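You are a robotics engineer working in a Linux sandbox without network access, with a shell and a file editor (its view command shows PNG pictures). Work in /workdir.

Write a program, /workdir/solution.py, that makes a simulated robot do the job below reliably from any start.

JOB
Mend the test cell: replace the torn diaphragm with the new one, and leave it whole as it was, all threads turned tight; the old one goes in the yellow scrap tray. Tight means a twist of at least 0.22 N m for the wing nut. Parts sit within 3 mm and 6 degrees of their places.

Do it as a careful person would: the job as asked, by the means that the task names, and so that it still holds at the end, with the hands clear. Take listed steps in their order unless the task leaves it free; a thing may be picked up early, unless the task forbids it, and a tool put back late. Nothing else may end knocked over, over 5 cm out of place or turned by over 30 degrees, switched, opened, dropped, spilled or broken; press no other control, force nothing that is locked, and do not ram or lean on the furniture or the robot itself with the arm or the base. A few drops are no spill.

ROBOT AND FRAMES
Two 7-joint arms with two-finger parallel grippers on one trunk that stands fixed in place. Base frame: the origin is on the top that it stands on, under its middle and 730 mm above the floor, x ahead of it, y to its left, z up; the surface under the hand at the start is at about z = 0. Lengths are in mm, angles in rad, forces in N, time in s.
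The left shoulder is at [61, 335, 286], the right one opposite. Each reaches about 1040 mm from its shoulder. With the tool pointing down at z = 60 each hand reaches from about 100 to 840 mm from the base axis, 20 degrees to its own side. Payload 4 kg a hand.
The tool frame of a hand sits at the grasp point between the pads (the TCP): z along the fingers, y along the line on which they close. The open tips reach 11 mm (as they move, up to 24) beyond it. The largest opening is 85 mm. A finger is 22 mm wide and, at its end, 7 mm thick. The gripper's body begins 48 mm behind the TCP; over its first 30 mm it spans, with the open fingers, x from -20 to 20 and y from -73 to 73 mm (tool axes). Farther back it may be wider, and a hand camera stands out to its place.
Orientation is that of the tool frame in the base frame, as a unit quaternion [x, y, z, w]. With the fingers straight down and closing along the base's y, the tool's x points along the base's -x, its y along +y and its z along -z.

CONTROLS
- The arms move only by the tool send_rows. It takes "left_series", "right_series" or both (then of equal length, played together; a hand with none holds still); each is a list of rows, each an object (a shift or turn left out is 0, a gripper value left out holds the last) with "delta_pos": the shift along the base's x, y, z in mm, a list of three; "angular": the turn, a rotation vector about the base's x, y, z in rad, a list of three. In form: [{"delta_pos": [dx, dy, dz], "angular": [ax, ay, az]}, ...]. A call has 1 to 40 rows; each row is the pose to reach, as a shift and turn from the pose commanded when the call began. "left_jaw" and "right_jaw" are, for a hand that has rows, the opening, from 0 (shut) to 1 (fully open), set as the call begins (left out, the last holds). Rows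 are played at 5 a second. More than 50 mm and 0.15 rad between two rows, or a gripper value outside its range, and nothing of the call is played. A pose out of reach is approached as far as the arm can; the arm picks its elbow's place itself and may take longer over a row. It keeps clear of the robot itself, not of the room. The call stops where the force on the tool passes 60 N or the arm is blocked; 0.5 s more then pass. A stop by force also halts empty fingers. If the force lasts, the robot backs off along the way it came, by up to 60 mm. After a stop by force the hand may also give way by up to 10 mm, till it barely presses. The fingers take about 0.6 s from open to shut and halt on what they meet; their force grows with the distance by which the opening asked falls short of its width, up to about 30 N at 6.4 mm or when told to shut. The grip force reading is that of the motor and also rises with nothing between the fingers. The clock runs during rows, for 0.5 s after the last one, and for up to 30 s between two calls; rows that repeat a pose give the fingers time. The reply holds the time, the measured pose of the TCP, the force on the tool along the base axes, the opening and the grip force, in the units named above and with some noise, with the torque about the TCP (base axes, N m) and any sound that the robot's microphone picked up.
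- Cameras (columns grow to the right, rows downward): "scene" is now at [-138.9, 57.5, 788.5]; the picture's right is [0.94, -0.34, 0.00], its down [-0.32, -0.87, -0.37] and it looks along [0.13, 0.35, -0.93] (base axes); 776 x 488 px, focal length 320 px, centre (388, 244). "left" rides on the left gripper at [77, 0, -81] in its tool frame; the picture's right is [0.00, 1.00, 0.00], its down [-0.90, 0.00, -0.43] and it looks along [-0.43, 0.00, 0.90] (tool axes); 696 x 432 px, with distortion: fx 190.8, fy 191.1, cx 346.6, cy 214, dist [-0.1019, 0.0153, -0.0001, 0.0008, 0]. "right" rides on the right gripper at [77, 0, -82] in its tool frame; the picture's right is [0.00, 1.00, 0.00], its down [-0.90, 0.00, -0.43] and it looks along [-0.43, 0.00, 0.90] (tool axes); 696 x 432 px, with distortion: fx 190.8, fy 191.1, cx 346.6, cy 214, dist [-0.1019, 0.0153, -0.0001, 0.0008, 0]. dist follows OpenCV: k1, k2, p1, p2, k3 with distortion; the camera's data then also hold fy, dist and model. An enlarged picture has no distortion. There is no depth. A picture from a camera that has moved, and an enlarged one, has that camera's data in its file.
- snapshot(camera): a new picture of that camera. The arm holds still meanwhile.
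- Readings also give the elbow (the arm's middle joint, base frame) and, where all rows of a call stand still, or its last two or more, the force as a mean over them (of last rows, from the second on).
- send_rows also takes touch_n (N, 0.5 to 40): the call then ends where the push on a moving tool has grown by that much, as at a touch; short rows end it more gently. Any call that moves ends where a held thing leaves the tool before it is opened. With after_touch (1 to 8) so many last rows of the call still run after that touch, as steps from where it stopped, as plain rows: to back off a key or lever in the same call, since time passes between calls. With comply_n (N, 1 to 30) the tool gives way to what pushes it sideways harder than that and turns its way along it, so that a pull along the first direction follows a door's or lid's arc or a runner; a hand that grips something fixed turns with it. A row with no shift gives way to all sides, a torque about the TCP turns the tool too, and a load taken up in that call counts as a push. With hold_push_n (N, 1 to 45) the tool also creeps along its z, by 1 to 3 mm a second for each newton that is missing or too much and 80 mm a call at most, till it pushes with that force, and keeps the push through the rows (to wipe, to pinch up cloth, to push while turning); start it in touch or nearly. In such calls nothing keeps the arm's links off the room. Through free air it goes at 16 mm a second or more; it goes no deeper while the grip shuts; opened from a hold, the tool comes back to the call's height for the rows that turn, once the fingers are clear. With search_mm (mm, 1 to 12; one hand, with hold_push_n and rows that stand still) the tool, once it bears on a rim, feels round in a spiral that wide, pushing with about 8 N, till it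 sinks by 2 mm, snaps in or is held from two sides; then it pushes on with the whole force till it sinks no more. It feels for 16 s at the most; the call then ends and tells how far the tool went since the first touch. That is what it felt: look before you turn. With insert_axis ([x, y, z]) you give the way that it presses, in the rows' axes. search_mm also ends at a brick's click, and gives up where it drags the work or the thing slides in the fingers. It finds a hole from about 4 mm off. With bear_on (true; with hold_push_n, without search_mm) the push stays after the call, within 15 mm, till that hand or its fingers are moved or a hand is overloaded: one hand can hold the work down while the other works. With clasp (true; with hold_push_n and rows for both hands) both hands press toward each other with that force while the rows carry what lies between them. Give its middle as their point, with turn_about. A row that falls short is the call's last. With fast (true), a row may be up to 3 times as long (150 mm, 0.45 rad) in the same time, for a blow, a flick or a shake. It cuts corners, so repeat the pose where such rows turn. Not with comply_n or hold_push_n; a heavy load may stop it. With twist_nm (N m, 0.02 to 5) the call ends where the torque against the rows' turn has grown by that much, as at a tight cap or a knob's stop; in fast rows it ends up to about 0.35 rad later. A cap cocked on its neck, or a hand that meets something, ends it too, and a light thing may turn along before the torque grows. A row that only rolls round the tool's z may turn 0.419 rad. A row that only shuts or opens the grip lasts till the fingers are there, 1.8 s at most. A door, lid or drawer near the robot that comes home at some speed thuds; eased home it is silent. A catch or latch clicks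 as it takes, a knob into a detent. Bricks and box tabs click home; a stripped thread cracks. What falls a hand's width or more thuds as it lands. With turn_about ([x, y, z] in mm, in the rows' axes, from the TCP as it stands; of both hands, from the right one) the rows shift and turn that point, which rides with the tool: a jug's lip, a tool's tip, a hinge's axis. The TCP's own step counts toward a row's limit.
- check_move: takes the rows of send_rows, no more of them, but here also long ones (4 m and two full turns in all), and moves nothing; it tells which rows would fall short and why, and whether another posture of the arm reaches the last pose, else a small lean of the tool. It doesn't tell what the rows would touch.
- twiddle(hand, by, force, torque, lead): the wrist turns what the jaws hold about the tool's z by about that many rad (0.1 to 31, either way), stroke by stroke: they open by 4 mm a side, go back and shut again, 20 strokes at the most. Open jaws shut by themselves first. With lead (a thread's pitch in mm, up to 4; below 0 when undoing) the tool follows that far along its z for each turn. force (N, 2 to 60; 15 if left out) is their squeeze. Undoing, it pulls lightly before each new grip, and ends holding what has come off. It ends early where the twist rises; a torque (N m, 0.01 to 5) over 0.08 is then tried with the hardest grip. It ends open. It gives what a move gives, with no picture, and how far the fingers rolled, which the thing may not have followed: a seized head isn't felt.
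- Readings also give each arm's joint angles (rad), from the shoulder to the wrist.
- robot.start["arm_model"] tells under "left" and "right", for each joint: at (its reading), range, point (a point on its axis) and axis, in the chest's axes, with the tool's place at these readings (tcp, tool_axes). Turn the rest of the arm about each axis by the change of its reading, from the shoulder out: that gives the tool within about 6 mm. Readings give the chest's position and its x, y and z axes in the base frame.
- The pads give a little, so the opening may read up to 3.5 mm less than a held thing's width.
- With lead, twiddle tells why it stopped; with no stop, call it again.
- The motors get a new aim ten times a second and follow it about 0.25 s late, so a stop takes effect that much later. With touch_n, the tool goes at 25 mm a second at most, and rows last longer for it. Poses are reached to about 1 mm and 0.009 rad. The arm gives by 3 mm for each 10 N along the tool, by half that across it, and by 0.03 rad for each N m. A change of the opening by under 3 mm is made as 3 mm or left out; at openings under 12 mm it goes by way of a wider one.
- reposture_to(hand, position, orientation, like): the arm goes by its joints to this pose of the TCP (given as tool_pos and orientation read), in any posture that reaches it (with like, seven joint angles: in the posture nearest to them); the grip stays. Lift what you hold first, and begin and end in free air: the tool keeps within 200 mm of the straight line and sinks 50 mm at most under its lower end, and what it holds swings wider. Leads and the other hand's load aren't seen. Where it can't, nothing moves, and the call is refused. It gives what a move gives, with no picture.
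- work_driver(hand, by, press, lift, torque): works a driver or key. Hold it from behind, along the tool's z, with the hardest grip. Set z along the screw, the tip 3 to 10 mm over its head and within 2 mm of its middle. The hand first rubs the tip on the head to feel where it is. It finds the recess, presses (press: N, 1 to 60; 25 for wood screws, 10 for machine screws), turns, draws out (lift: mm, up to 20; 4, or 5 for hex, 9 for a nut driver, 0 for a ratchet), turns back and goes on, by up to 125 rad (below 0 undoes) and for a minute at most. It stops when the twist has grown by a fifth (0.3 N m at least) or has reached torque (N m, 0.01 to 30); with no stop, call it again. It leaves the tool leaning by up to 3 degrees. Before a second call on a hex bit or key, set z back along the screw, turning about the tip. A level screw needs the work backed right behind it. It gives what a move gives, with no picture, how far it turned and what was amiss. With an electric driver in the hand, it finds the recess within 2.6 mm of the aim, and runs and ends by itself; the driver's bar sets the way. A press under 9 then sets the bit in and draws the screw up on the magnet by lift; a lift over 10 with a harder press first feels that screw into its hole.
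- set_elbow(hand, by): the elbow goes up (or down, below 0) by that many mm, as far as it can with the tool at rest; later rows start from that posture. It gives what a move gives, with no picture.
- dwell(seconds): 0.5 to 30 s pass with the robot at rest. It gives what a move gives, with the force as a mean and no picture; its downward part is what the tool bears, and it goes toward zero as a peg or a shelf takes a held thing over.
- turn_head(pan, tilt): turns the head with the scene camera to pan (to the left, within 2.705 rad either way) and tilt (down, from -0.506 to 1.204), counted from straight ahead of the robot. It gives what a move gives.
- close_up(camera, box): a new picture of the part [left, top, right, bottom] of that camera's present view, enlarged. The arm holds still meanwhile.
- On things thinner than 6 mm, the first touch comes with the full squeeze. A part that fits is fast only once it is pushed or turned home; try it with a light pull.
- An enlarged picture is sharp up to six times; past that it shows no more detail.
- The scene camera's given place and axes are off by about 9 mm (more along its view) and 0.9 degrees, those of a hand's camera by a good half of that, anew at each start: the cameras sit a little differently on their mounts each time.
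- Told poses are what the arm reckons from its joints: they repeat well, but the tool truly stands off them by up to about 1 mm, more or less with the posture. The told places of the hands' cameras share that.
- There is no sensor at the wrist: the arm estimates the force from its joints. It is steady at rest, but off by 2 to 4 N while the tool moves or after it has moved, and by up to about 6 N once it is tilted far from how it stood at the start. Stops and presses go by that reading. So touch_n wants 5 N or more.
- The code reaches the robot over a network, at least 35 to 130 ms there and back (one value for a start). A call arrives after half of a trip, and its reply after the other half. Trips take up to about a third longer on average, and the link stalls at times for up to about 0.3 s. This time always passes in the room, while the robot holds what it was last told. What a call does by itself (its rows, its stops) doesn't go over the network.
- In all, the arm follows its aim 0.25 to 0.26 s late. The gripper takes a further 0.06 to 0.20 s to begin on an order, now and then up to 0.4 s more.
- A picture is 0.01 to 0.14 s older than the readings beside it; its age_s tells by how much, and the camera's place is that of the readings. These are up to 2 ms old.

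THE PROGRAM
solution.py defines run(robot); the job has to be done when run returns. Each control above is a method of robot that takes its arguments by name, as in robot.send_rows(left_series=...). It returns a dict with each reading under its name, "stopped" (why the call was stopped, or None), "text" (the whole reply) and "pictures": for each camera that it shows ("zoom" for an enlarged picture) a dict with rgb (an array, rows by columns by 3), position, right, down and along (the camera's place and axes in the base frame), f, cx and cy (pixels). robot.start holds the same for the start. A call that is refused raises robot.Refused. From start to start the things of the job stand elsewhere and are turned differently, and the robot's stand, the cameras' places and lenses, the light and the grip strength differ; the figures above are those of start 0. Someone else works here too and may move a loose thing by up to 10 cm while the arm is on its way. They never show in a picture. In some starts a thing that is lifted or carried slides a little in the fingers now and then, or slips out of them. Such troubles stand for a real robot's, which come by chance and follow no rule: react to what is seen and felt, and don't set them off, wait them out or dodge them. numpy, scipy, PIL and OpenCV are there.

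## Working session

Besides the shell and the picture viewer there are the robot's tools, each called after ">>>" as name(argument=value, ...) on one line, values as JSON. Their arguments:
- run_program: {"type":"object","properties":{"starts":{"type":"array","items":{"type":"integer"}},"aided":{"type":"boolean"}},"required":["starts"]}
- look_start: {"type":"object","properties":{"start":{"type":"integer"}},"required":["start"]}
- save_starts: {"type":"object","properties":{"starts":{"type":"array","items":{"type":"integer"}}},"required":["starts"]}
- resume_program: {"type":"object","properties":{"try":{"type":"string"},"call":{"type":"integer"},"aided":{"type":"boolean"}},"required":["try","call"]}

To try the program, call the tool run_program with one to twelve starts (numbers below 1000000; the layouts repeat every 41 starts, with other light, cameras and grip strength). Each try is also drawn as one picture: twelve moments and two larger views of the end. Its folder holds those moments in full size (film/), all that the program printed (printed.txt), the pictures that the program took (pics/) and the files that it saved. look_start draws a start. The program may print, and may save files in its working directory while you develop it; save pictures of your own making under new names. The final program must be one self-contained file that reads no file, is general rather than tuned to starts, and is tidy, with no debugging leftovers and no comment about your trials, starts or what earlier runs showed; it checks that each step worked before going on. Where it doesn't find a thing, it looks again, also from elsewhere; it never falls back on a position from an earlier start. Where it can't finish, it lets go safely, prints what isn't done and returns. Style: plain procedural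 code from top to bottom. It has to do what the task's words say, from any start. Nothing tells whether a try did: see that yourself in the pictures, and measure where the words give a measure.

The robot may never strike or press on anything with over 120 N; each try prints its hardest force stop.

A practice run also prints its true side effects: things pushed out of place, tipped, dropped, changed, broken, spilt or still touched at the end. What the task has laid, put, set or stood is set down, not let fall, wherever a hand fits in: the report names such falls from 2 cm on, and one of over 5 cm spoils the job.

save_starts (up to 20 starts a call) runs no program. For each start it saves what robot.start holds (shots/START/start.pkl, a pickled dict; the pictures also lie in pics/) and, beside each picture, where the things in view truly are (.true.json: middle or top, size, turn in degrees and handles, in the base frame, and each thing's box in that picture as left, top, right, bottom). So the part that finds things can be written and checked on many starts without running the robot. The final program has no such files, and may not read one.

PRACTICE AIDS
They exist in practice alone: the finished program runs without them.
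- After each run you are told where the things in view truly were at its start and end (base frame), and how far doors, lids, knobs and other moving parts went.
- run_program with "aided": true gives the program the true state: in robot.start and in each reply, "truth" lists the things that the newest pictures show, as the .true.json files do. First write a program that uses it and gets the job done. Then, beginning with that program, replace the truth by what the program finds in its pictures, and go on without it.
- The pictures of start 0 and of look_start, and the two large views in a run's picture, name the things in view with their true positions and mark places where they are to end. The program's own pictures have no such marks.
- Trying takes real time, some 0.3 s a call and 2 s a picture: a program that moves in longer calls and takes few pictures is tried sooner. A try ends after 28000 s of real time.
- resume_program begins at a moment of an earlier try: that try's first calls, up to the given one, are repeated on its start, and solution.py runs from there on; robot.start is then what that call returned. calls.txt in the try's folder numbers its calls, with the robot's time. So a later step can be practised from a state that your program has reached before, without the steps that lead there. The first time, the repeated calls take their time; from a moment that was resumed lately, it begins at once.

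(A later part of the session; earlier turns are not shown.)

```bash
cd /workdir; ls; wc -l src/*; ls runs | tail -20; cat dev/lg.sh
```

```text
dev
pics
runs
shots
solution.py
src
src_016
start0
tab.py
   75 src/a_head.py
   93 src/b_shapes.py
   77 src/c_parts.py
  192 src/d_vision.py
  125 src/e_scene.py
  173 src/f_arm.py
  146 src/g_survey.py
  150 src/h_plan.py
  201 src/i_handle.py
  154 src/j_nuts.py
   65 src/k_job.py
 1451 total
017_start17
017_start23
017_start3
017_start35
017_start36
017_start4
017_start7
018_start0
019_start0
019_start1
019_start10
019_start12
019_start15
019_start17
019_start23
019_start3
019_start35
019_start36
019_start4
019_start7
#!/bin/bash
# lg.sh run start from to  : log lines between call numbers
awk -v a=$3 -v b=$4 '{ if (match($0,/#[0-9]+/)) n=substr($0,RSTART+1,RLENGTH-1)+0; if (n>=a && n<=b) print }' runs/$1_start$2/log.txt | sed -E 's/ +/ /g; s/the force on the tool changed by as much as was asked/TOUCH/; s/; the commanded pose is now the measured one//; s/\(right hand\)//; s/stopped in row/STOP/; s/np.float64//g; s/checks 0 //; s/array//g' | cut -c1-${5:-200}
```

```bash
cd /workdir; cat src/a_* src/b_* src/c_* src/f_*
```

```text
"""Replace the torn diaphragm of the test cell.

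One arm does the job while the other stands aside.  Every part is found by
fitting its outline to pictures of the hand camera, on the bench, in the cell
and in the fingers.  Lengths are in mm and angles in rad; a pose is a 4 x 4
matrix in the base frame, and a part's own origin is the middle of its foot.
"""
import itertools
import math

import cv2
import numpy as np
from scipy.optimize import least_squares
from scipy.spatial import ConvexHull
from scipy.spatial.transform import Rotation

UP = np.array([0.0, 0.0, 1.0])
TURN = 2 * math.pi
DEG = math.pi / 180


# ---------------------------------------------------------------- geometry

def pose_of(place=(0, 0, 0), turn=(0, 0, 0)):
    pose = np.eye(4)
    pose[:3, :3] = Rotation.from_rotvec(turn).as_matrix()
    pose[:3, 3] = place
    return pose


def standing(place, yaw=0.0):
    return pose_of(place, yaw * UP)


def apply(pose, points):
    return np.asarray(points, float) @ pose[:3, :3].T + pose[:3, 3]


def inverse(pose):
    return np.linalg.inv(pose)


def shifted(pose, shift):
    return pose_of(shift) @ pose


def heading(angle):
    return np.array([math.cos(angle), math.sin(angle), 0.0])


def bearing(vector):
    return math.atan2(vector[1], vector[0])


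def wrap(angle, period=TURN):
    return (angle + period / 2) % period - period / 2


def unit(vectors):
    return vectors / np.maximum(np.linalg.norm(vectors, axis=-1, keepdims=True), 1e-9)


def apart(a, b):
    """The level distance between two places."""
    return math.hypot(a[0] - b[0], a[1] - b[1])


def tilt_of(pose):
    return math.acos(min(1.0, max(-1.0, pose[2, 2])))


def yaw_of(pose):
    return bearing(pose[:3, 0])


# ------------------------------------------------------------------ shapes

def hoops(profile):
    return np.array([r * heading(i * TURN / 16) + z * UP for r, z in profile for i in range(16)])


def lathe(profile, x=0.0):
    """A turned solid from its (radius, height) outline, counter-clockwise."""
    profile = np.array(profile, float)
    section = np.zeros((500, 200), np.uint8)
    cv2.fillPoly(section, [np.round(profile * 5).astype(np.int32)], 1)
    section = cv2.erode(section, np.ones((3, 3), np.uint8), borderValue=1)
    return {"kind": "lathe", "profile": profile, "at": np.array([x, 0.0, 0.0]), "section": section,
            "corners": hoops(profile) + (x, 0, 0)}


def prism(one_face, other_face):
    faces = np.array([one_face, other_face], float)
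    corners = faces.reshape(-1, 3)
    return {"kind": "prism", "faces": faces, "planes": ConvexHull(corners).equations, "corners": corners}


def block(x0, x1, y0, y1, z0, z1):
    corners = [(x0, y0), (x1, y0), (x1, y1), (x0, y1)]
    return prism([(x, y, z0) for x, y in corners], [(x, y, z1) for x, y in corners])


def coil(radius, wire, turns, heights):
    """A wound wire whose middle has these heights after these turns."""
    return {"kind": "coil", "radius": radius, "wire": wire, "turns": turns, "heights": heights,
            "corners": hoops([(radius + wire, heights[0] - wire), (radius + wire, heights[-1] + wire)])}


def inside(solid, points):
    if solid["kind"] == "prism":
        return (points @ solid["planes"][:, :3].T + solid["planes"][:, 3]).max(-1) < -0.15
    if solid["kind"] == "lathe":
        local = points - solid["at"]
        r = np.clip(np.hypot(local[..., 0], local[..., 1]) * 5 + 0.5, 0, 199).astype(int)
        z = np.clip(local[..., 2] * 5 + 0.5, 0, 499).astype(int)
        return (solid["section"][z, r] > 0) & (local[..., 2] > 0.2)
    laps = np.arctan2(points[..., 1:2], points[..., :1]) / TURN % 1 + np.arange(solid["turns"][-1])
    above = np.abs(points[..., 2:] - np.interp(laps, solid["turns"], solid["heights"])).min(-1)
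    return np.hypot(np.hypot(points[..., 0], points[..., 1]) - solid["radius"], above) < solid["wire"] - 0.25


def along_line(a, b, gap):
    count = int(np.linalg.norm(b - a) / gap)
    share = (np.arange(count)[:, None] + 0.5) / max(count, 1)
    return a + share * (b - a), np.tile(unit(b - a), (count, 1))


def outline(solid, eye, gap):
    """Points and directions along the edges and contours that an eye may see."""
    lines = []
    if solid["kind"] == "prism":
        one, other = solid["faces"]
        for i in range(len(one)):
            for a, b in ((one[i - 1], one[i]), (other[i - 1], other[i]), (one[i], other[i])):
                lines.append(along_line(a, b, gap))
    elif solid["kind"] == "lathe":
        sight = eye - solid["at"]
        for (r0, z0), (r, z) in zip(np.roll(solid["profile"], 1, 0), solid["profile"]):
            angles = np.linspace(0, TURN, int(TURN * r / gap), endpoint=False)
            out = np.stack([np.cos(angles), np.sin(angles), 0 * angles], 1)
            lines.append((solid["at"] + r * out + z * UP, np.cross(UP, out)))
            if r == r0 and z > z0 and math.hypot(*sight[:2]) > r > 0:
                for side in (-1, 1):
                    rim = heading(bearing(sight) + side * math.acos(r / math.hypot(*sight[:2])))
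                    lines.append(along_line(solid["at"] + r * rim + z0 * UP, solid["at"] + r * rim + z * UP, gap))
    else:
        laps = np.linspace(0, solid["turns"][-1], int(solid["turns"][-1] * TURN * solid["radius"] / gap))
        core = np.stack([solid["radius"] * np.cos(TURN * laps), solid["radius"] * np.sin(TURN * laps),
                         np.interp(laps, solid["turns"], solid["heights"])], 1)
        run = unit(np.gradient(core, axis=0))
        out = unit(np.cross(run, eye - core)) * solid["wire"]
        lines += [(core + out, run), (core - out, run)]
    return np.concatenate([line[0] for line in lines]), np.concatenate([line[1] for line in lines])


def hidden(points, eye, bodies):
    """Which points lie behind or in one of the bodies, given as (solids, pose)."""
    steps = 0.7 * 1.11 ** np.arange(50) + 0.35 * np.arange(50)
    rays = points[:, None] + unit(eye - points)[:, None] * steps[:, None]
    rays = np.where((steps < np.linalg.norm(eye - points, axis=1)[:, None])[..., None], rays, eye)
    covered = np.zeros(len(points), bool)
    for solids, pose in bodies:
        local = apply(inverse(pose), rays)
        for solid in solids:
            covered[~covered] = inside(solid, local[~covered]).any(1)
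    return covered


# ------------------------------------------------------------------- parts

STUD_X = 68.1
PITCH = 1.25
HEXAGON = [5.5 * heading(i * TURN / 6) for i in range(6)]
WING = [(7.1, 11.3), (18.75, 17.5), (18.75, 28), (-18.75, 28), (-18.75, 17.5), (-7.1, 11.3)]

PLATE = block(-105.8, 105.8, -45.4, 45.4, 0, 5.4)
BODY = block(-83.1, 83.1, -36.1, 36.1, 5.4, 41.9)
BOLTS = [prism([p + (x, y, 5.4) for p in HEXAGON], [p + (x, y, 10.8) for p in HEXAGON])
         for x in (-96, 96) for y in (-33.8, 33.8)]
STUDS = [lathe([(0, 42), (4, 42), (4, 68), (3, 69), (0, 69)], x) for x in (-STUD_X, STUD_X)]
COVER = [block(-83, 83, -29, 29, 0, 8), lathe([(0, 8), (22, 8), (22, 35), (19, 38), (0, 38)])]
NUT = [lathe([(0, 0), (9.45, 0), (9.45, 10.3), (8.45, 11.3), (0, 11.3)]),
       prism([(x, -3.75, z) for x, z in WING], [(x, 3.75, z) for x, z in WING])]
CAP = [lathe([(0, 0), (11, 0), (11, 5), (16, 5), (16, 13), (13, 16), (0, 16)])]
SPRING = [coil(14.1, 1.7, [0, 0.65, 5.35, 6], [1.9, 1.9, 28.3, 28.3])]
PISTON = [lathe([(7.5, 0), (19, 0), (19, 6), (11, 6), (11, 26.2), (10.2, 27), (8.3, 27), (7.5, 26.2)])]
RING = [lathe([(21, 0), (28, 0), (28, 13), (27, 14), (22, 14), (21, 13)])]
DIAPHRAGM = [lathe([(0, 0), (27.5, 0), (27.5, 3), (20.9, 3), (19.4, 3), (7, 3), (7, 17.5), (5.5, 19), (0, 19)])]
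TRAY = [block(-65, 65, -55, 55, 0, 4), block(-65, -62, -55, 55, 4, 28), block(62, 65, -55, 55, 4, 28),
        block(-62, 62, -55, -52, 4, 28), block(-62, 62, 52, 55, 4, 28)]
TRAY_FLOOR = 4.0

# seat: the height of the foot in the cell; entry: how deep it goes in; grip: the TCP's height over the foot;
# opening: of the jaws before and after; width: where they take it; period: the turn after which it looks the same.
FIELDS = ("solids", "seat", "entry", "grip", "opening", "width", "period")
PARTS = {name: dict(zip(FIELDS, values)) for name, *values in (
    ("first wing nut", NUT, 61, 8, 38, 36, 7.5, TURN / 2),
    ("second wing nut", NUT, 61, 8, 38, 36, 7.5, TURN / 2),
    ("cover", COVER, 53, 33, 39, 65, 44, TURN / 2),
    ("spring cap", CAP, 70, 5, 29.5, 50, 32, 0),
    ("spring", SPRING, 45, 21, 35.5, 50, 32, TURN),
    ("piston", PISTON, 39, 16, 39.5, 40, 22, 0),
    ("clamp ring", RING, 39, 3, 26, 72, 56, 0),
    ("torn diaphragm", DIAPHRAGM, 36, 6, 31, 35, 14, 0),
    ("new diaphragm", DIAPHRAGM, 36, 6, 31, 35, 14, 0))}
NUTS = {"first wing nut": -STUD_X, "second wing nut": STUD_X}
STACK = ["cover", "spring cap", "spring", "piston", "clamp ring"]


def moved(solid, x, z):
    if solid["kind"] == "prism":
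        return prism(*(solid["faces"] + (x, 0, z)))
    return lathe(solid["profile"] + (0, z), x)


CLOSED_CELL = ([PLATE] + BOLTS + [BODY] + [moved(solid, 0, 53) for solid in COVER]
               + [moved(solid, x, 61) for x in (-STUD_X, STUD_X) for solid in NUT])
CELL_SHADES = [0.25] + [1.0] * 4 + [0.75, 1.0, 1.0] + [0.6, 0.18] * 2


def tip_of(opening):
    """How far the finger tips reach beyond the TCP."""
    return float(np.interp(opening, [0, 20, 40, 56, 72, 85], [24, 24, 22.6, 19.9, 16, 11]))


def fingers(opening):
    """The gripper as blocks in the tool frame."""
    tip, pad = tip_of(opening), opening / 2
    return [block(-x, x, side * (pad + inner), side * (pad + outer), tip - back, tip - front)
            for side in (-1, 1)
            for x, inner, outer, back, front in ((11.5, -0.3, 8, 38, -0.5), (8, 6, 16, 50, 6), (14, 6, 26, 75, 36))]


def hand_points(opening):
    """Points on the fingers, the palm, the camera and the wrist, in the tool frame."""
    solids = fingers(opening) + [block(-20, 20, -45, 45, -78, -48), block(-38, 38, -45, 45, -130, -70),
                                 block(38, 100, -45, 45, -120, -70), block(-50, 50, -50, 50, -260, -130)]
    return np.concatenate([outline(solid, UP, 7)[0] for solid in solids] + [solid["corners"] for solid in solids])


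def part_points(solids):
    """Points on and in a part, in its own frame."""
    rim = np.concatenate([outline(solid, UP, 7)[0] if solid["kind"] == "prism" else solid["corners"]
                          for solid in solids])
    return np.concatenate([rim, rim * (0.5, 0.5, 1), rim * (1, 0, 1)])
# ----------------------------------------------------------------- the arm
# A stance is five numbers: the TCP's place, the azimuth of the camera's side of the hand,
# and how far the fingers lean toward that side.

STILL = [{"delta_pos": [0.0, 0.0, 0.0]}]
SIDES = {"right": 1, "left": -1}
WRIST = 310.0
SHOULDER = 286.0
CLEAR = 150.0


class Trouble(Exception):
    """A step that can't be finished."""


def order(job, control, **arguments):
    reply = getattr(job["robot"], control)(**arguments)
    job["readings"].update(reply)
    return reply


def reading(job, name):
    return job["readings"][job["hand"] + "_" + name]


def tool_pose(job):
    return pose_of(reading(job, "tool_pos"), Rotation.from_quat(reading(job, "orientation")).as_rotvec())


def tool_at(stance):
    return standing(stance[:3], stance[3]) @ pose_of(turn=(0, -stance[4], 0)) @ np.diag([1.0, -1, -1, 1])


def arm_bearing(job, place):
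    return bearing(place[:3] - job["bases"][job["hand"]])


def stance_now(job):
    """The present stance, with the azimuth counted the way the wrist is wound."""
    tool = tool_pose(job)
    wound = arm_bearing(job, tool[:3, 3]) + SIDES[job["hand"]] * reading(job, "joint angles")[6]
    azimuth = wound + wrap(bearing(tool[:3, 1]) + TURN / 4 - wound)
    return np.r_[tool[:3, 3], azimuth, math.asin(tool[:3, 2] @ heading(azimuth))]


def at_height(stance, height):
    return np.r_[stance[:2], height, stance[3:]]


def between(stances, step, turn):
    """The stances after the first on a way through all of them, at most a step and a turn apart."""
    way = []
    for start, goal in zip(stances, stances[1:]):
        change = goal - start
        count = max(1, math.ceil(np.linalg.norm(change[:3]) / step), math.ceil(math.hypot(*change[3:]) / turn))
        way += [start + change * (i + 1) / count for i in range(count)]
    return way


def rows_through(job, stances):
    now, rows, last = tool_pose(job), [], np.zeros(3)
    for stance in stances:
        tool = tool_at(stance)
        turn = Rotation.from_matrix(tool[:3, :3] @ now[:3, :3].T).as_rotvec()
        last = min((turn, turn - TURN * unit(turn)), key=lambda vector: np.linalg.norm(vector - last))
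        rows.append({"delta_pos": (tool[:3, 3] - now[:3, 3]).tolist(), "angular": last.tolist()})
    return rows


def straight_rows(shift, roll=0.0, step=45.0):
    count = max(1, math.ceil(np.linalg.norm(shift) / step), math.ceil(abs(roll) / 0.41))
    return [{"delta_pos": (shift * share).tolist(), "angular": [0.0, 0.0, roll * share]}
            for share in np.arange(1, count + 1) / count]


def follow_held(job):
    """Keeps track of the carried part; one that has left the fingers is thought to stand below."""
    name = job["held"]["name"]
    pose = tool_pose(job) @ job["held"]["pose"]
    if reading(job, "opening") < 3:
        print(f"The {name} has slipped out of the fingers.")
        pose = standing(pose[:3, 3] * (1, 1, 0), yaw_of(pose))
        job["held"] = None
    job["things"][name]["pose"] = pose


def send(job, rows, opening=None, **options):
    """Plays rows on the working hand; tells whether the call was stopped."""
    options[job["hand"] + "_series"] = rows
    if opening is not None:
        options[job["hand"] + "_jaw"] = min(1.0, opening / 85)
    stopped = order(job, "send_rows", **options)["stopped"]
    if job["held"]:
        follow_held(job)
    return bool(stopped)


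def reachable(job, stances):
    rows = rows_through(job, between([stance_now(job)] + stances, 300, 0.7))
    try:
        return not any("fall short" in key for key in job["robot"].check_move(**{job["hand"] + "_series": rows}))
    except job["robot"].Refused:
        return False


def arrived(job, goal, slack=3.0):
    miss = stance_now(job) - goal
    return np.linalg.norm(miss[:3]) < slack and math.hypot(*miss[3:]) < 0.02 + slack / 100


def keep_elbow_up(job):
    height = reading(job, "elbow")[2]
    if height < 460 or (height < 600 and abs(reading(job, "joint angles")[2]) > 0.7):
        try:
            order(job, "set_elbow", hand=job["hand"], by=120)
        except job["robot"].Refused:
            pass


def glide(job, goal, opening=None, step=45.0, **options):
    """Moves in a straight line to a stance; tells whether the hand got there."""
    for _ in range(6):
        way = between([stance_now(job), goal], step, 0.135)
        if send(job, rows_through(job, way[:16]), opening, **options) or len(way) <= 16:
            break
        keep_elbow_up(job)
    return arrived(job, goal)


def rise(job, height):
    now = stance_now(job)
    return now[2] > height - 3 or glide(job, at_height(now, height))


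def travel(job, goal, opening=None):
    """Goes up, across and down to a stance in free air; tells whether the hand got there."""
    if not rise(job, min(goal[2], CLEAR)):
        return False
    glide(job, at_height(goal, max(goal[2], stance_now(job)[2] if apart(goal, stance_now(job)) > 150 else 0)), opening)
    keep_elbow_up(job)
    return arrived(job, goal) or (apart(goal, stance_now(job)) < 25 and glide(job, goal))


def feel_down(job, goal, heights):
    """Comes down by stages at these heights over a stance, which keeps the joints' play taken up.

    Tells whether nothing was in the way."""
    stages = [at_height(goal, goal[2] + height) for height in heights]
    glide(job, stages[0])
    return all(glide(job, stage, step=5, touch_n=12) or glide(job, stage, step=2, touch_n=12) for stage in stages[1:])


def press_down(job, height, force):
    """Sinks slowly to a height of the TCP; tells whether it touched something before."""
    depth = min(58.0, max(1.0, stance_now(job)[2] - height))
    return send(job, straight_rows(-depth * UP, step=1.5), touch_n=force)


def take_view(job, middle=None, half=0.0):
    """A picture of the hand camera: its whole view, or enlarged round a point."""
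    if middle is None:
        picture = order(job, "snapshot", camera=job["hand"])["pictures"][job["hand"]]
        job["lens"] = dict(view_of(picture), pose=inverse(tool_pose(job)) @ view_of(picture)["told"])
    else:
        lens = dict(job["lens"], pose=tool_pose(job) @ job["lens"]["pose"] @ job["mount"])
        size = np.array(lens["rgb"].shape[1::-1], float)
        reach = min(200.0, max(36.0, half * pixels_per_mm(lens, middle)))
        pixel = np.clip(project(lens, middle), reach, size - reach)
        box = np.r_[pixel - reach, pixel + reach].tolist()
        picture = order(job, "close_up", camera=job["hand"], box=box)["pictures"]["zoom"]
    return dict(view_of(picture, job["mount"]), fingers=[(fingers(reading(job, "opening")), tool_pose(job))])
```

```bash
cd /workdir; cat src/h_* src/j_* src/k_*
```

```text
# ---------------------------------------------------------------- planning

LEANS = np.array([0, 8, -8, 15, -15, 22, -22, 30, -30]) * DEG
PAD = 18.0
SNUG = 2.5


def top_of(thing):
    return max(apply(thing["pose"], solid["corners"])[:, 2].max() for solid in thing["solids"])


def hover(job, name, stance):
    """The stance raised so that the part, if it is held, passes over everything else."""
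    tallest = max(top_of(thing) for other, thing in job["things"].items() if other != name)
    hang = PARTS[name]["grip"] + 30 * abs(stance[4])
    return at_height(stance, max(tallest + 13 + hang, stance[2] + 35))


def on_cell(job, place):
    x, y, _ = apply(inverse(job["things"]["cell"]["pose"]), place[:3])
    return bool(abs(x) < 84 and abs(y) < 37)


def skyline(job, name):
    """Maps of how high things stand, a part itself left out: one without what belongs to the cell, one with it."""
    maps = [job["ground"].copy(), job["ground"].copy()]
    for other, thing in job["things"].items():
        for solid in thing["solids"] if other != name else []:
            heights = footprint(job["places"], solid, thing["pose"]) * top_of(dict(thing, solids=[solid]))
            for each in maps[on_cell(job, thing["pose"][:3, 3]):]:
                np.maximum(each, heights, out=each, casting="unsafe")
    return [cv2.dilate(each, disc(4)) for each in maps]


def passable(job, maps, points, stances):
    """Whether points of the tool frame stay over the maps' heights, and the wrist in reach, on a way."""
    shoulder = job["bases"][job["hand"]] + SHOULDER * UP
    for stance in between(stances, 25, 0.25)[::-1]:
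        tool = tool_at(stance)
        wrist = apply(tool, -WRIST * UP)
        if apart(wrist, shoulder) < 232 or np.linalg.norm(wrist - shoulder) > 712:
            return False
        placed = apply(tool, points)
        heights = pick_up(maps[not on_cell(job, stance)], on_map(job["places"], placed)[None])[0]
        if (placed[:, 2] + 1 < heights).any():
            return False
    return True


def azimuths(job, place, first, step):
    """The azimuths whole steps from a first one that suit the wrist at a place, the easiest first."""
    easy = easy_azimuth(job, place)
    turns = wrap(first + step * np.arange(round(TURN / step)) - easy)
    return [easy + turn for turn in sorted(turns, key=abs) if abs(turn) < 135 * DEG]


def grip_stance(job, name, azimuth, lean):
    """The stance that takes a part where it stands."""
    height = PARTS[name]["grip"] - PAD + 9 * abs(math.sin(lean))
    pads = apply(job["things"][name]["pose"], height * UP)
    return np.r_[pads - PAD * (math.sin(lean) * heading(azimuth) - math.cos(lean) * UP), azimuth, lean]


def placing_stance(held, place, azimuth):
    """The stance that stands a part upright at a place; held is its pose in the tool frame."""
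    stance = np.r_[0, 0, 0, azimuth, math.atan2(held[0, 2], -held[2, 2])]
    stance[:3] = place - (tool_at(stance) @ held)[:3, 3]
    return stance


def plan_placing(job, name, maps, held, start, goals):
    """The first of the goals that a held part can be brought to from a stance, and the azimuth to do it with."""
    part = PARTS[name]
    points = np.r_[hand_points(part["opening"]), apply(held, part_points(part["solids"]))]
    skew = yaw_of(tool_at(placing_stance(held, UP, 0)) @ held)
    checks = 0
    for goal in goals:
        place, misses = goal["pose"][:3, 3], 0
        first, step = (yaw_of(goal["pose"]) - skew, part["period"]) if name == "cover" else (yaw_of(goal["pose"]), 15 * DEG)
        for azimuth in goal.get("azimuths") or azimuths(job, place, first, step):
            end = placing_stance(held, place, azimuth)
            way = [hover(job, name, start), hover(job, name, end), end]
            if passable(job, maps, points, way):
                if reachable(job, way):
                    return goal, azimuth
                checks, misses = checks + 1, misses + 1
                if checks > 60:
                    return None
                if misses > 3 and len(goals) > 1:
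                    break
    return None


def plan_taking(job, name, goals):
    """The azimuth and lean of a grip with which a part can be taken and brought to one of the goals."""
    pose, maps, points = job["things"][name]["pose"], skyline(job, name), hand_points(PARTS[name]["opening"])
    first, step = (yaw_of(pose), TURN / 2) if name in NUTS else (yaw_of(job["things"]["cell"]["pose"]), 15 * DEG)
    for lean in LEANS:
        dead_ends = 0
        for azimuth in azimuths(job, pose[:3, 3], first, step):
            stance = grip_stance(job, name, azimuth, lean)
            above = hover(job, name, stance)
            way = [at_height(stance_now(job), max(above[2], stance_now(job)[2])), above, stance]
            if dead_ends < (6 if name == "cover" else 1) and passable(job, maps, points, way) and reachable(job, way):
                if plan_placing(job, name, maps, inverse(tool_at(stance)) @ pose, stance, goals):
                    return azimuth, lean
                dead_ends += 1
    return None


def parking(job, name):
    """Goals on the bare bench for a part, the near and roomy ones first."""
    places, things = job["places"], job["things"]
    taken = (job["ground"] > 0).astype(np.uint8)
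    for other, thing in things.items():
        if other != name and (other == "cell" or not on_cell(job, thing["pose"][:3, 3])):
            berth = {"cell": 2, "tray": 2, "new diaphragm": 18}.get(other, 10)
            taken |= cv2.dilate(sum(footprint(places, solid, thing["pose"]) for solid in thing["solids"]).clip(0, 1), disc(berth))
    if name in NUTS and on_cell(job, things["cover"]["pose"][:3, 3]):
        for goal in parking(job, "cover")[:3]:
            taken |= cv2.dilate(footprint(places, COVER[0], goal["pose"]), disc(10))
    room = cv2.distanceTransform(1 - taken, cv2.DIST_L2, 5) * MAP_STEP
    cell = things["cell"]["pose"]
    spots = apply(cell, grid(280, 10))
    reach = np.linalg.norm(spots - job["bases"][job["hand"]], axis=1)
    elbow_room = cv2.distanceTransform((job["ground"] < 120).astype(np.uint8), cv2.DIST_L2, 5) * MAP_STEP
    squeeze = np.maximum(110 - pick_up(elbow_room, on_map(places, spots)[None])[0], 0)
    effort = np.linalg.norm(spots - cell[:3, 3], axis=1) + 3 * (squeeze + np.maximum(np.abs(reach - 480) - 215, 0))
    points, found = part_points(PARTS[name]["solids"]), []
    for yaw in yaw_of(cell) + (np.arange(-90, 90, 15) * DEG if name == "cover" else np.zeros(1)):
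        spare = pick_up(room, on_map(places, spots[:, None] + apply(standing((0, 0, 0), yaw), points))).min(1)
        cost = effort - 4 * np.minimum(spare, 26) + 20 * abs(yaw - yaw_of(cell))
        found += [(cost[i], spots[i], yaw) for i in np.flatnonzero(spare > 8)]
    chosen = []
    for _, spot, yaw in sorted(found, key=lambda entry: entry[0])[:1500]:
        if len(chosen) < 80 and all(apart(spot, at) > 18 or abs(yaw - turn) > 0.4 for at, turn in chosen):
            chosen.append((spot, yaw))
    return [{"pose": standing(spot, yaw), "entry": 0, "slack": 12} for spot, yaw in chosen]


def seat(job, name):
    return [{"pose": seat_of(job, name), "entry": PARTS[name]["entry"], "slack": SNUG}]


def in_tray(job, name):
    spots = sorted(grid(14, 14), key=np.linalg.norm)
    return [{"pose": job["things"]["tray"]["pose"] @ standing(spot + TRAY_FLOOR * UP), "entry": 24, "slack": 12}
            for spot in spots]


# ----------------------------------------------------------- the wing nuts

QUARTER = TURN / 4
STUD_TIP = 68.0
ROLL_OPENING = 46
PRIED = 8.65
AMPLE_TWIST = 0.36


def mid_stroke(job, name):
    """The middle of half a turn of azimuths that the hand can roll through over a nut's stud."""
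    if name not in job["strokes"]:
        place = apply(seat_of(job, name), PARTS[name]["grip"] * UP)
        maps, points = skyline(job, name), hand_points(ROLL_OPENING)
        for turn in sorted(range(-100, 50, 10), key=lambda degrees: abs(degrees + 24)):
            middle = np.r_[place, arm_bearing(job, place) + SIDES[job["hand"]] * turn * DEG, 0]
            over = at_height(middle, CLEAR)
            way = [over, middle, middle - (0, 0, 0, QUARTER + 0.22, 0), middle + (0, 0, 10, QUARTER + 0.08, 0), middle, over]
            if passable(job, maps, points, way) and reachable(job, way):
                job["strokes"][name] = middle[3]
                break
        else:
            raise Trouble(f"the hand can't turn the {name}")
    return job["strokes"][name]


def reach_nut(job, name):
    """Brings the open jaws round the wings of a nut on its stud."""
    thing, middle = job["things"][name], mid_stroke(job, name)
    for turn in (0, -0.6, 0.6, 0):
        stance = grip_stance(job, name, middle, 0)
        over = hover(job, name, stance)
        if travel(job, over + (0, 0, 0, turn, 0), ROLL_OPENING) and locate(job, name, 3):
            thing["pose"][:2, 3] = stance[:2]
            if (arrived(job, over) or glide(job, over)) and feel_down(job, stance, (30, 20, 0)):
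                roll_back(job, name, middle + wrap(yaw_of(thing["pose"]) - middle, TURN / 2))
                return
    raise Trouble(f"the {name} was not found on its stud")


def leave_stud(job, name):
    """Rolls the hand to the middle of its stroke and lifts it."""
    stance = np.r_[stance_now(job)[:3], mid_stroke(job, name), 0]
    send(job, straight_rows(0 * UP, stance[3] - stance_now(job)[3]))
    rise(job, hover(job, name, stance)[2])


def turn_nut(job, name, angle, sink=0.0, **options):
    """Shuts the jaws on the wings and rolls them along the thread; tells whether the roll was stopped."""
    thing, before = job["things"][name], stance_now(job)[3]
    rows = straight_rows((PITCH * angle / TURN - sink) * UP, angle)
    if reading(job, "opening") > 20:
        rows = STILL * 3 + rows
    stopped = send(job, rows + (rows[-1:] * 2 if abs(angle) < 0.2 else []), 0, **options)
    turned = stance_now(job)[3] - before
    thing["pose"] = standing(thing["pose"][:3, 3] + PITCH * turned / TURN * UP, before + turned)
    if not 4 < reading(job, "opening") < 30:
        raise Trouble(f"the jaws missed the wings of the {name}")
    return stopped or abs(turned - angle) > 0.1


def roll_back(job, name, azimuth):
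    """Opens the jaws and rolls them to the next grip on the wings."""
    goal = grip_stance(job, name, azimuth, 0)
    for wait in (2, 0):
        change = goal - stance_now(job)
        if wait or not arrived(job, goal, 2.0):
            send(job, STILL * wait + straight_rows(change[:3], change[3]), ROLL_OPENING)
    if reading(job, "elbow")[2] < 440:
        keep_elbow_up(job)
    if not (arrived(job, goal) or glide(job, goal)):
        raise Trouble(f"the hand can't roll over the {name}")


def comes_off(job):
    """Pulls lightly on the gripped nut; tells whether it follows, and else takes the pull back."""
    before = stance_now(job)[2]
    send(job, straight_rows(4 * UP, step=2) + straight_rows(4 * UP))
    if stance_now(job)[2] > before + 2.6:
        return True
    send(job, straight_rows(-4 * UP))
    return False


def unscrew(job, name):
    """Turns a nut off its stud and lifts it."""
    reach_nut(job, name)
    thing = job["things"][name]
    for _ in range(24):
        turn_nut(job, name, max(mid_stroke(job, name) + QUARTER - stance_now(job)[3], 0.05))
        in_hand = inverse(tool_pose(job)) @ thing["pose"]
        if thing["pose"][2, 3] > STUD_TIP - 1.5 and comes_off(job):
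            thing["pose"] = tool_pose(job) @ in_hand
            note_grip(job, name)
            leave_stud(job, name)
            return
        roll_back(job, name, stance_now(job)[3] - TURN / 2)
    raise Trouble(f"the {name} doesn't come off")


def on_stud(job, name):
    pose = shifted(seat_of(job, name), (STUD_TIP - PARTS[name]["seat"]) * UP)
    return [{"pose": pose, "entry": 1, "slack": SNUG, "azimuths": [mid_stroke(job, name)]}]


def start_thread(job, name):
    """Sets a nut on its stud and turns it till a pull shows that the thread has taken."""
    for _ in range(6):
        if (job["held"] or pick(job, name, on_stud)) and bring(job, name, on_stud):
            held, job["held"] = job["held"], None
            job["things"][name]["pose"] = on_stud(job, name)[0]["pose"]
            send(job, straight_rows(0 * UP, QUARTER))
            turn_nut(job, name, -TURN / 2, sink=1.5, twist_nm=0.5)
            if not comes_off(job):
                return
            job["held"] = held
            leave_stud(job, name)
        park_held(job)
    raise Trouble(f"the {name} doesn't take the thread")


def feels_tight(job, name):
    """Turns the gripped nut on in small steps while the twist grows; tells whether it then was ample.

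    The twist is what the reading drops by as the jaws let go."""
    for _ in range(8):
        twist = reading(job, "ft_torque")[2]
        if twist > 0.6 or reading(job, "opening") > PRIED:
            send(job, STILL * 3, ROLL_OPENING)
            return twist - reading(job, "ft_torque")[2] > AMPLE_TWIST
        if stance_now(job)[3] < mid_stroke(job, name) - QUARTER - 0.1:
            break
        turn_nut(job, name, -0.1)
    return False


def run_down(job, name, height=0.0):
    """Turns a started nut down till it is tight or its foot is at a height, and lets it go."""
    thing, low = job["things"][name], mid_stroke(job, name) - QUARTER
    for _ in range(36):
        angle = (height - thing["pose"][2, 3]) / PITCH * TURN
        if angle > -0.1:
            break
        if stance_now(job)[3] < low + 0.08:
            roll_back(job, name, stance_now(job)[3] + TURN / 2)
        stopped = turn_nut(job, name, max(low - stance_now(job)[3], angle), twist_nm=0.45)
        if (stopped or reading(job, "opening") > PRIED) and feels_tight(job, name):
            break
    else:
        raise Trouble(f"the {name} doesn't come tight")
    send(job, STILL * 3, ROLL_OPENING)
    leave_stud(job, name)
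    if thing["pose"][2, 3] > PARTS[name]["seat"] + 2.2:
        raise Trouble(f"the {name} binds before it is home")
# ----------------------------------------------------------------- the job

def open_cell(job):
    for name in NUTS:
        unscrew(job, name)
        carry(job, name, parking)
    for name in STACK:
        carry(job, name, parking)


def scrap_torn(job):
    carry(job, "torn diaphragm", in_tray)


def fit_new(job):
    carry(job, "new diaphragm", seat)


def close_cell(job):
    for name in reversed(STACK):
        carry(job, name, seat)


def tighten_nuts(job):
    """Runs the first nut just home, so that the cover stays level, then tightens the second, the first and the second."""
    first, second = NUTS
    for name, height in ((first, PARTS[first]["seat"]), (second, 0.0)):
        start_thread(job, name)
        run_down(job, name, height)
    for name in (first, second):
        reach_nut(job, name)
        run_down(job, name)
        if not locate(job, name, 3):
            raise Trouble(f"the {name} doesn't sit on the cover")


def clear_away(job):
    """Sets down what is still held, lets go and lifts the hand away."""
    park_held(job)
    while job["held"] and stance_now(job)[2] > 25 and not press_down(job, 20, 8):
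        pass
    job["held"] = None
    send(job, STILL * 3, reading(job, "opening") + 20)
    rise(job, 220)


def run(robot):
    start = robot.start
    job = {"robot": robot, "readings": dict(start), "hand": "right", "mount": np.eye(4), "things": {},
           "held": None, "strokes": {},
           "bases": {hand: np.array([*start["arm_model"][hand]["point"][0][:2], 0.0]) for hand in SIDES}}
    steps = [("find the things", survey), ("open the cell", open_cell),
             ("put the torn diaphragm in the tray", scrap_torn), ("fit the new diaphragm", fit_new),
             ("put the cell together", close_cell), ("tighten the wing nuts", tighten_nuts)]
    try:
        while steps:
            steps[0][1](job)
            steps.pop(0)
        print("The test cell is mended and the torn diaphragm lies in the tray.")
    except (Trouble, robot.Refused) as trouble:
        print(f"Stopped: {trouble}. Not done: {'; '.join(what for what, _ in steps)}.")
    try:
        clear_away(job)
    except (Trouble, robot.Refused) as trouble:
        print(f"The hand could not be cleared away: {trouble}.")
```

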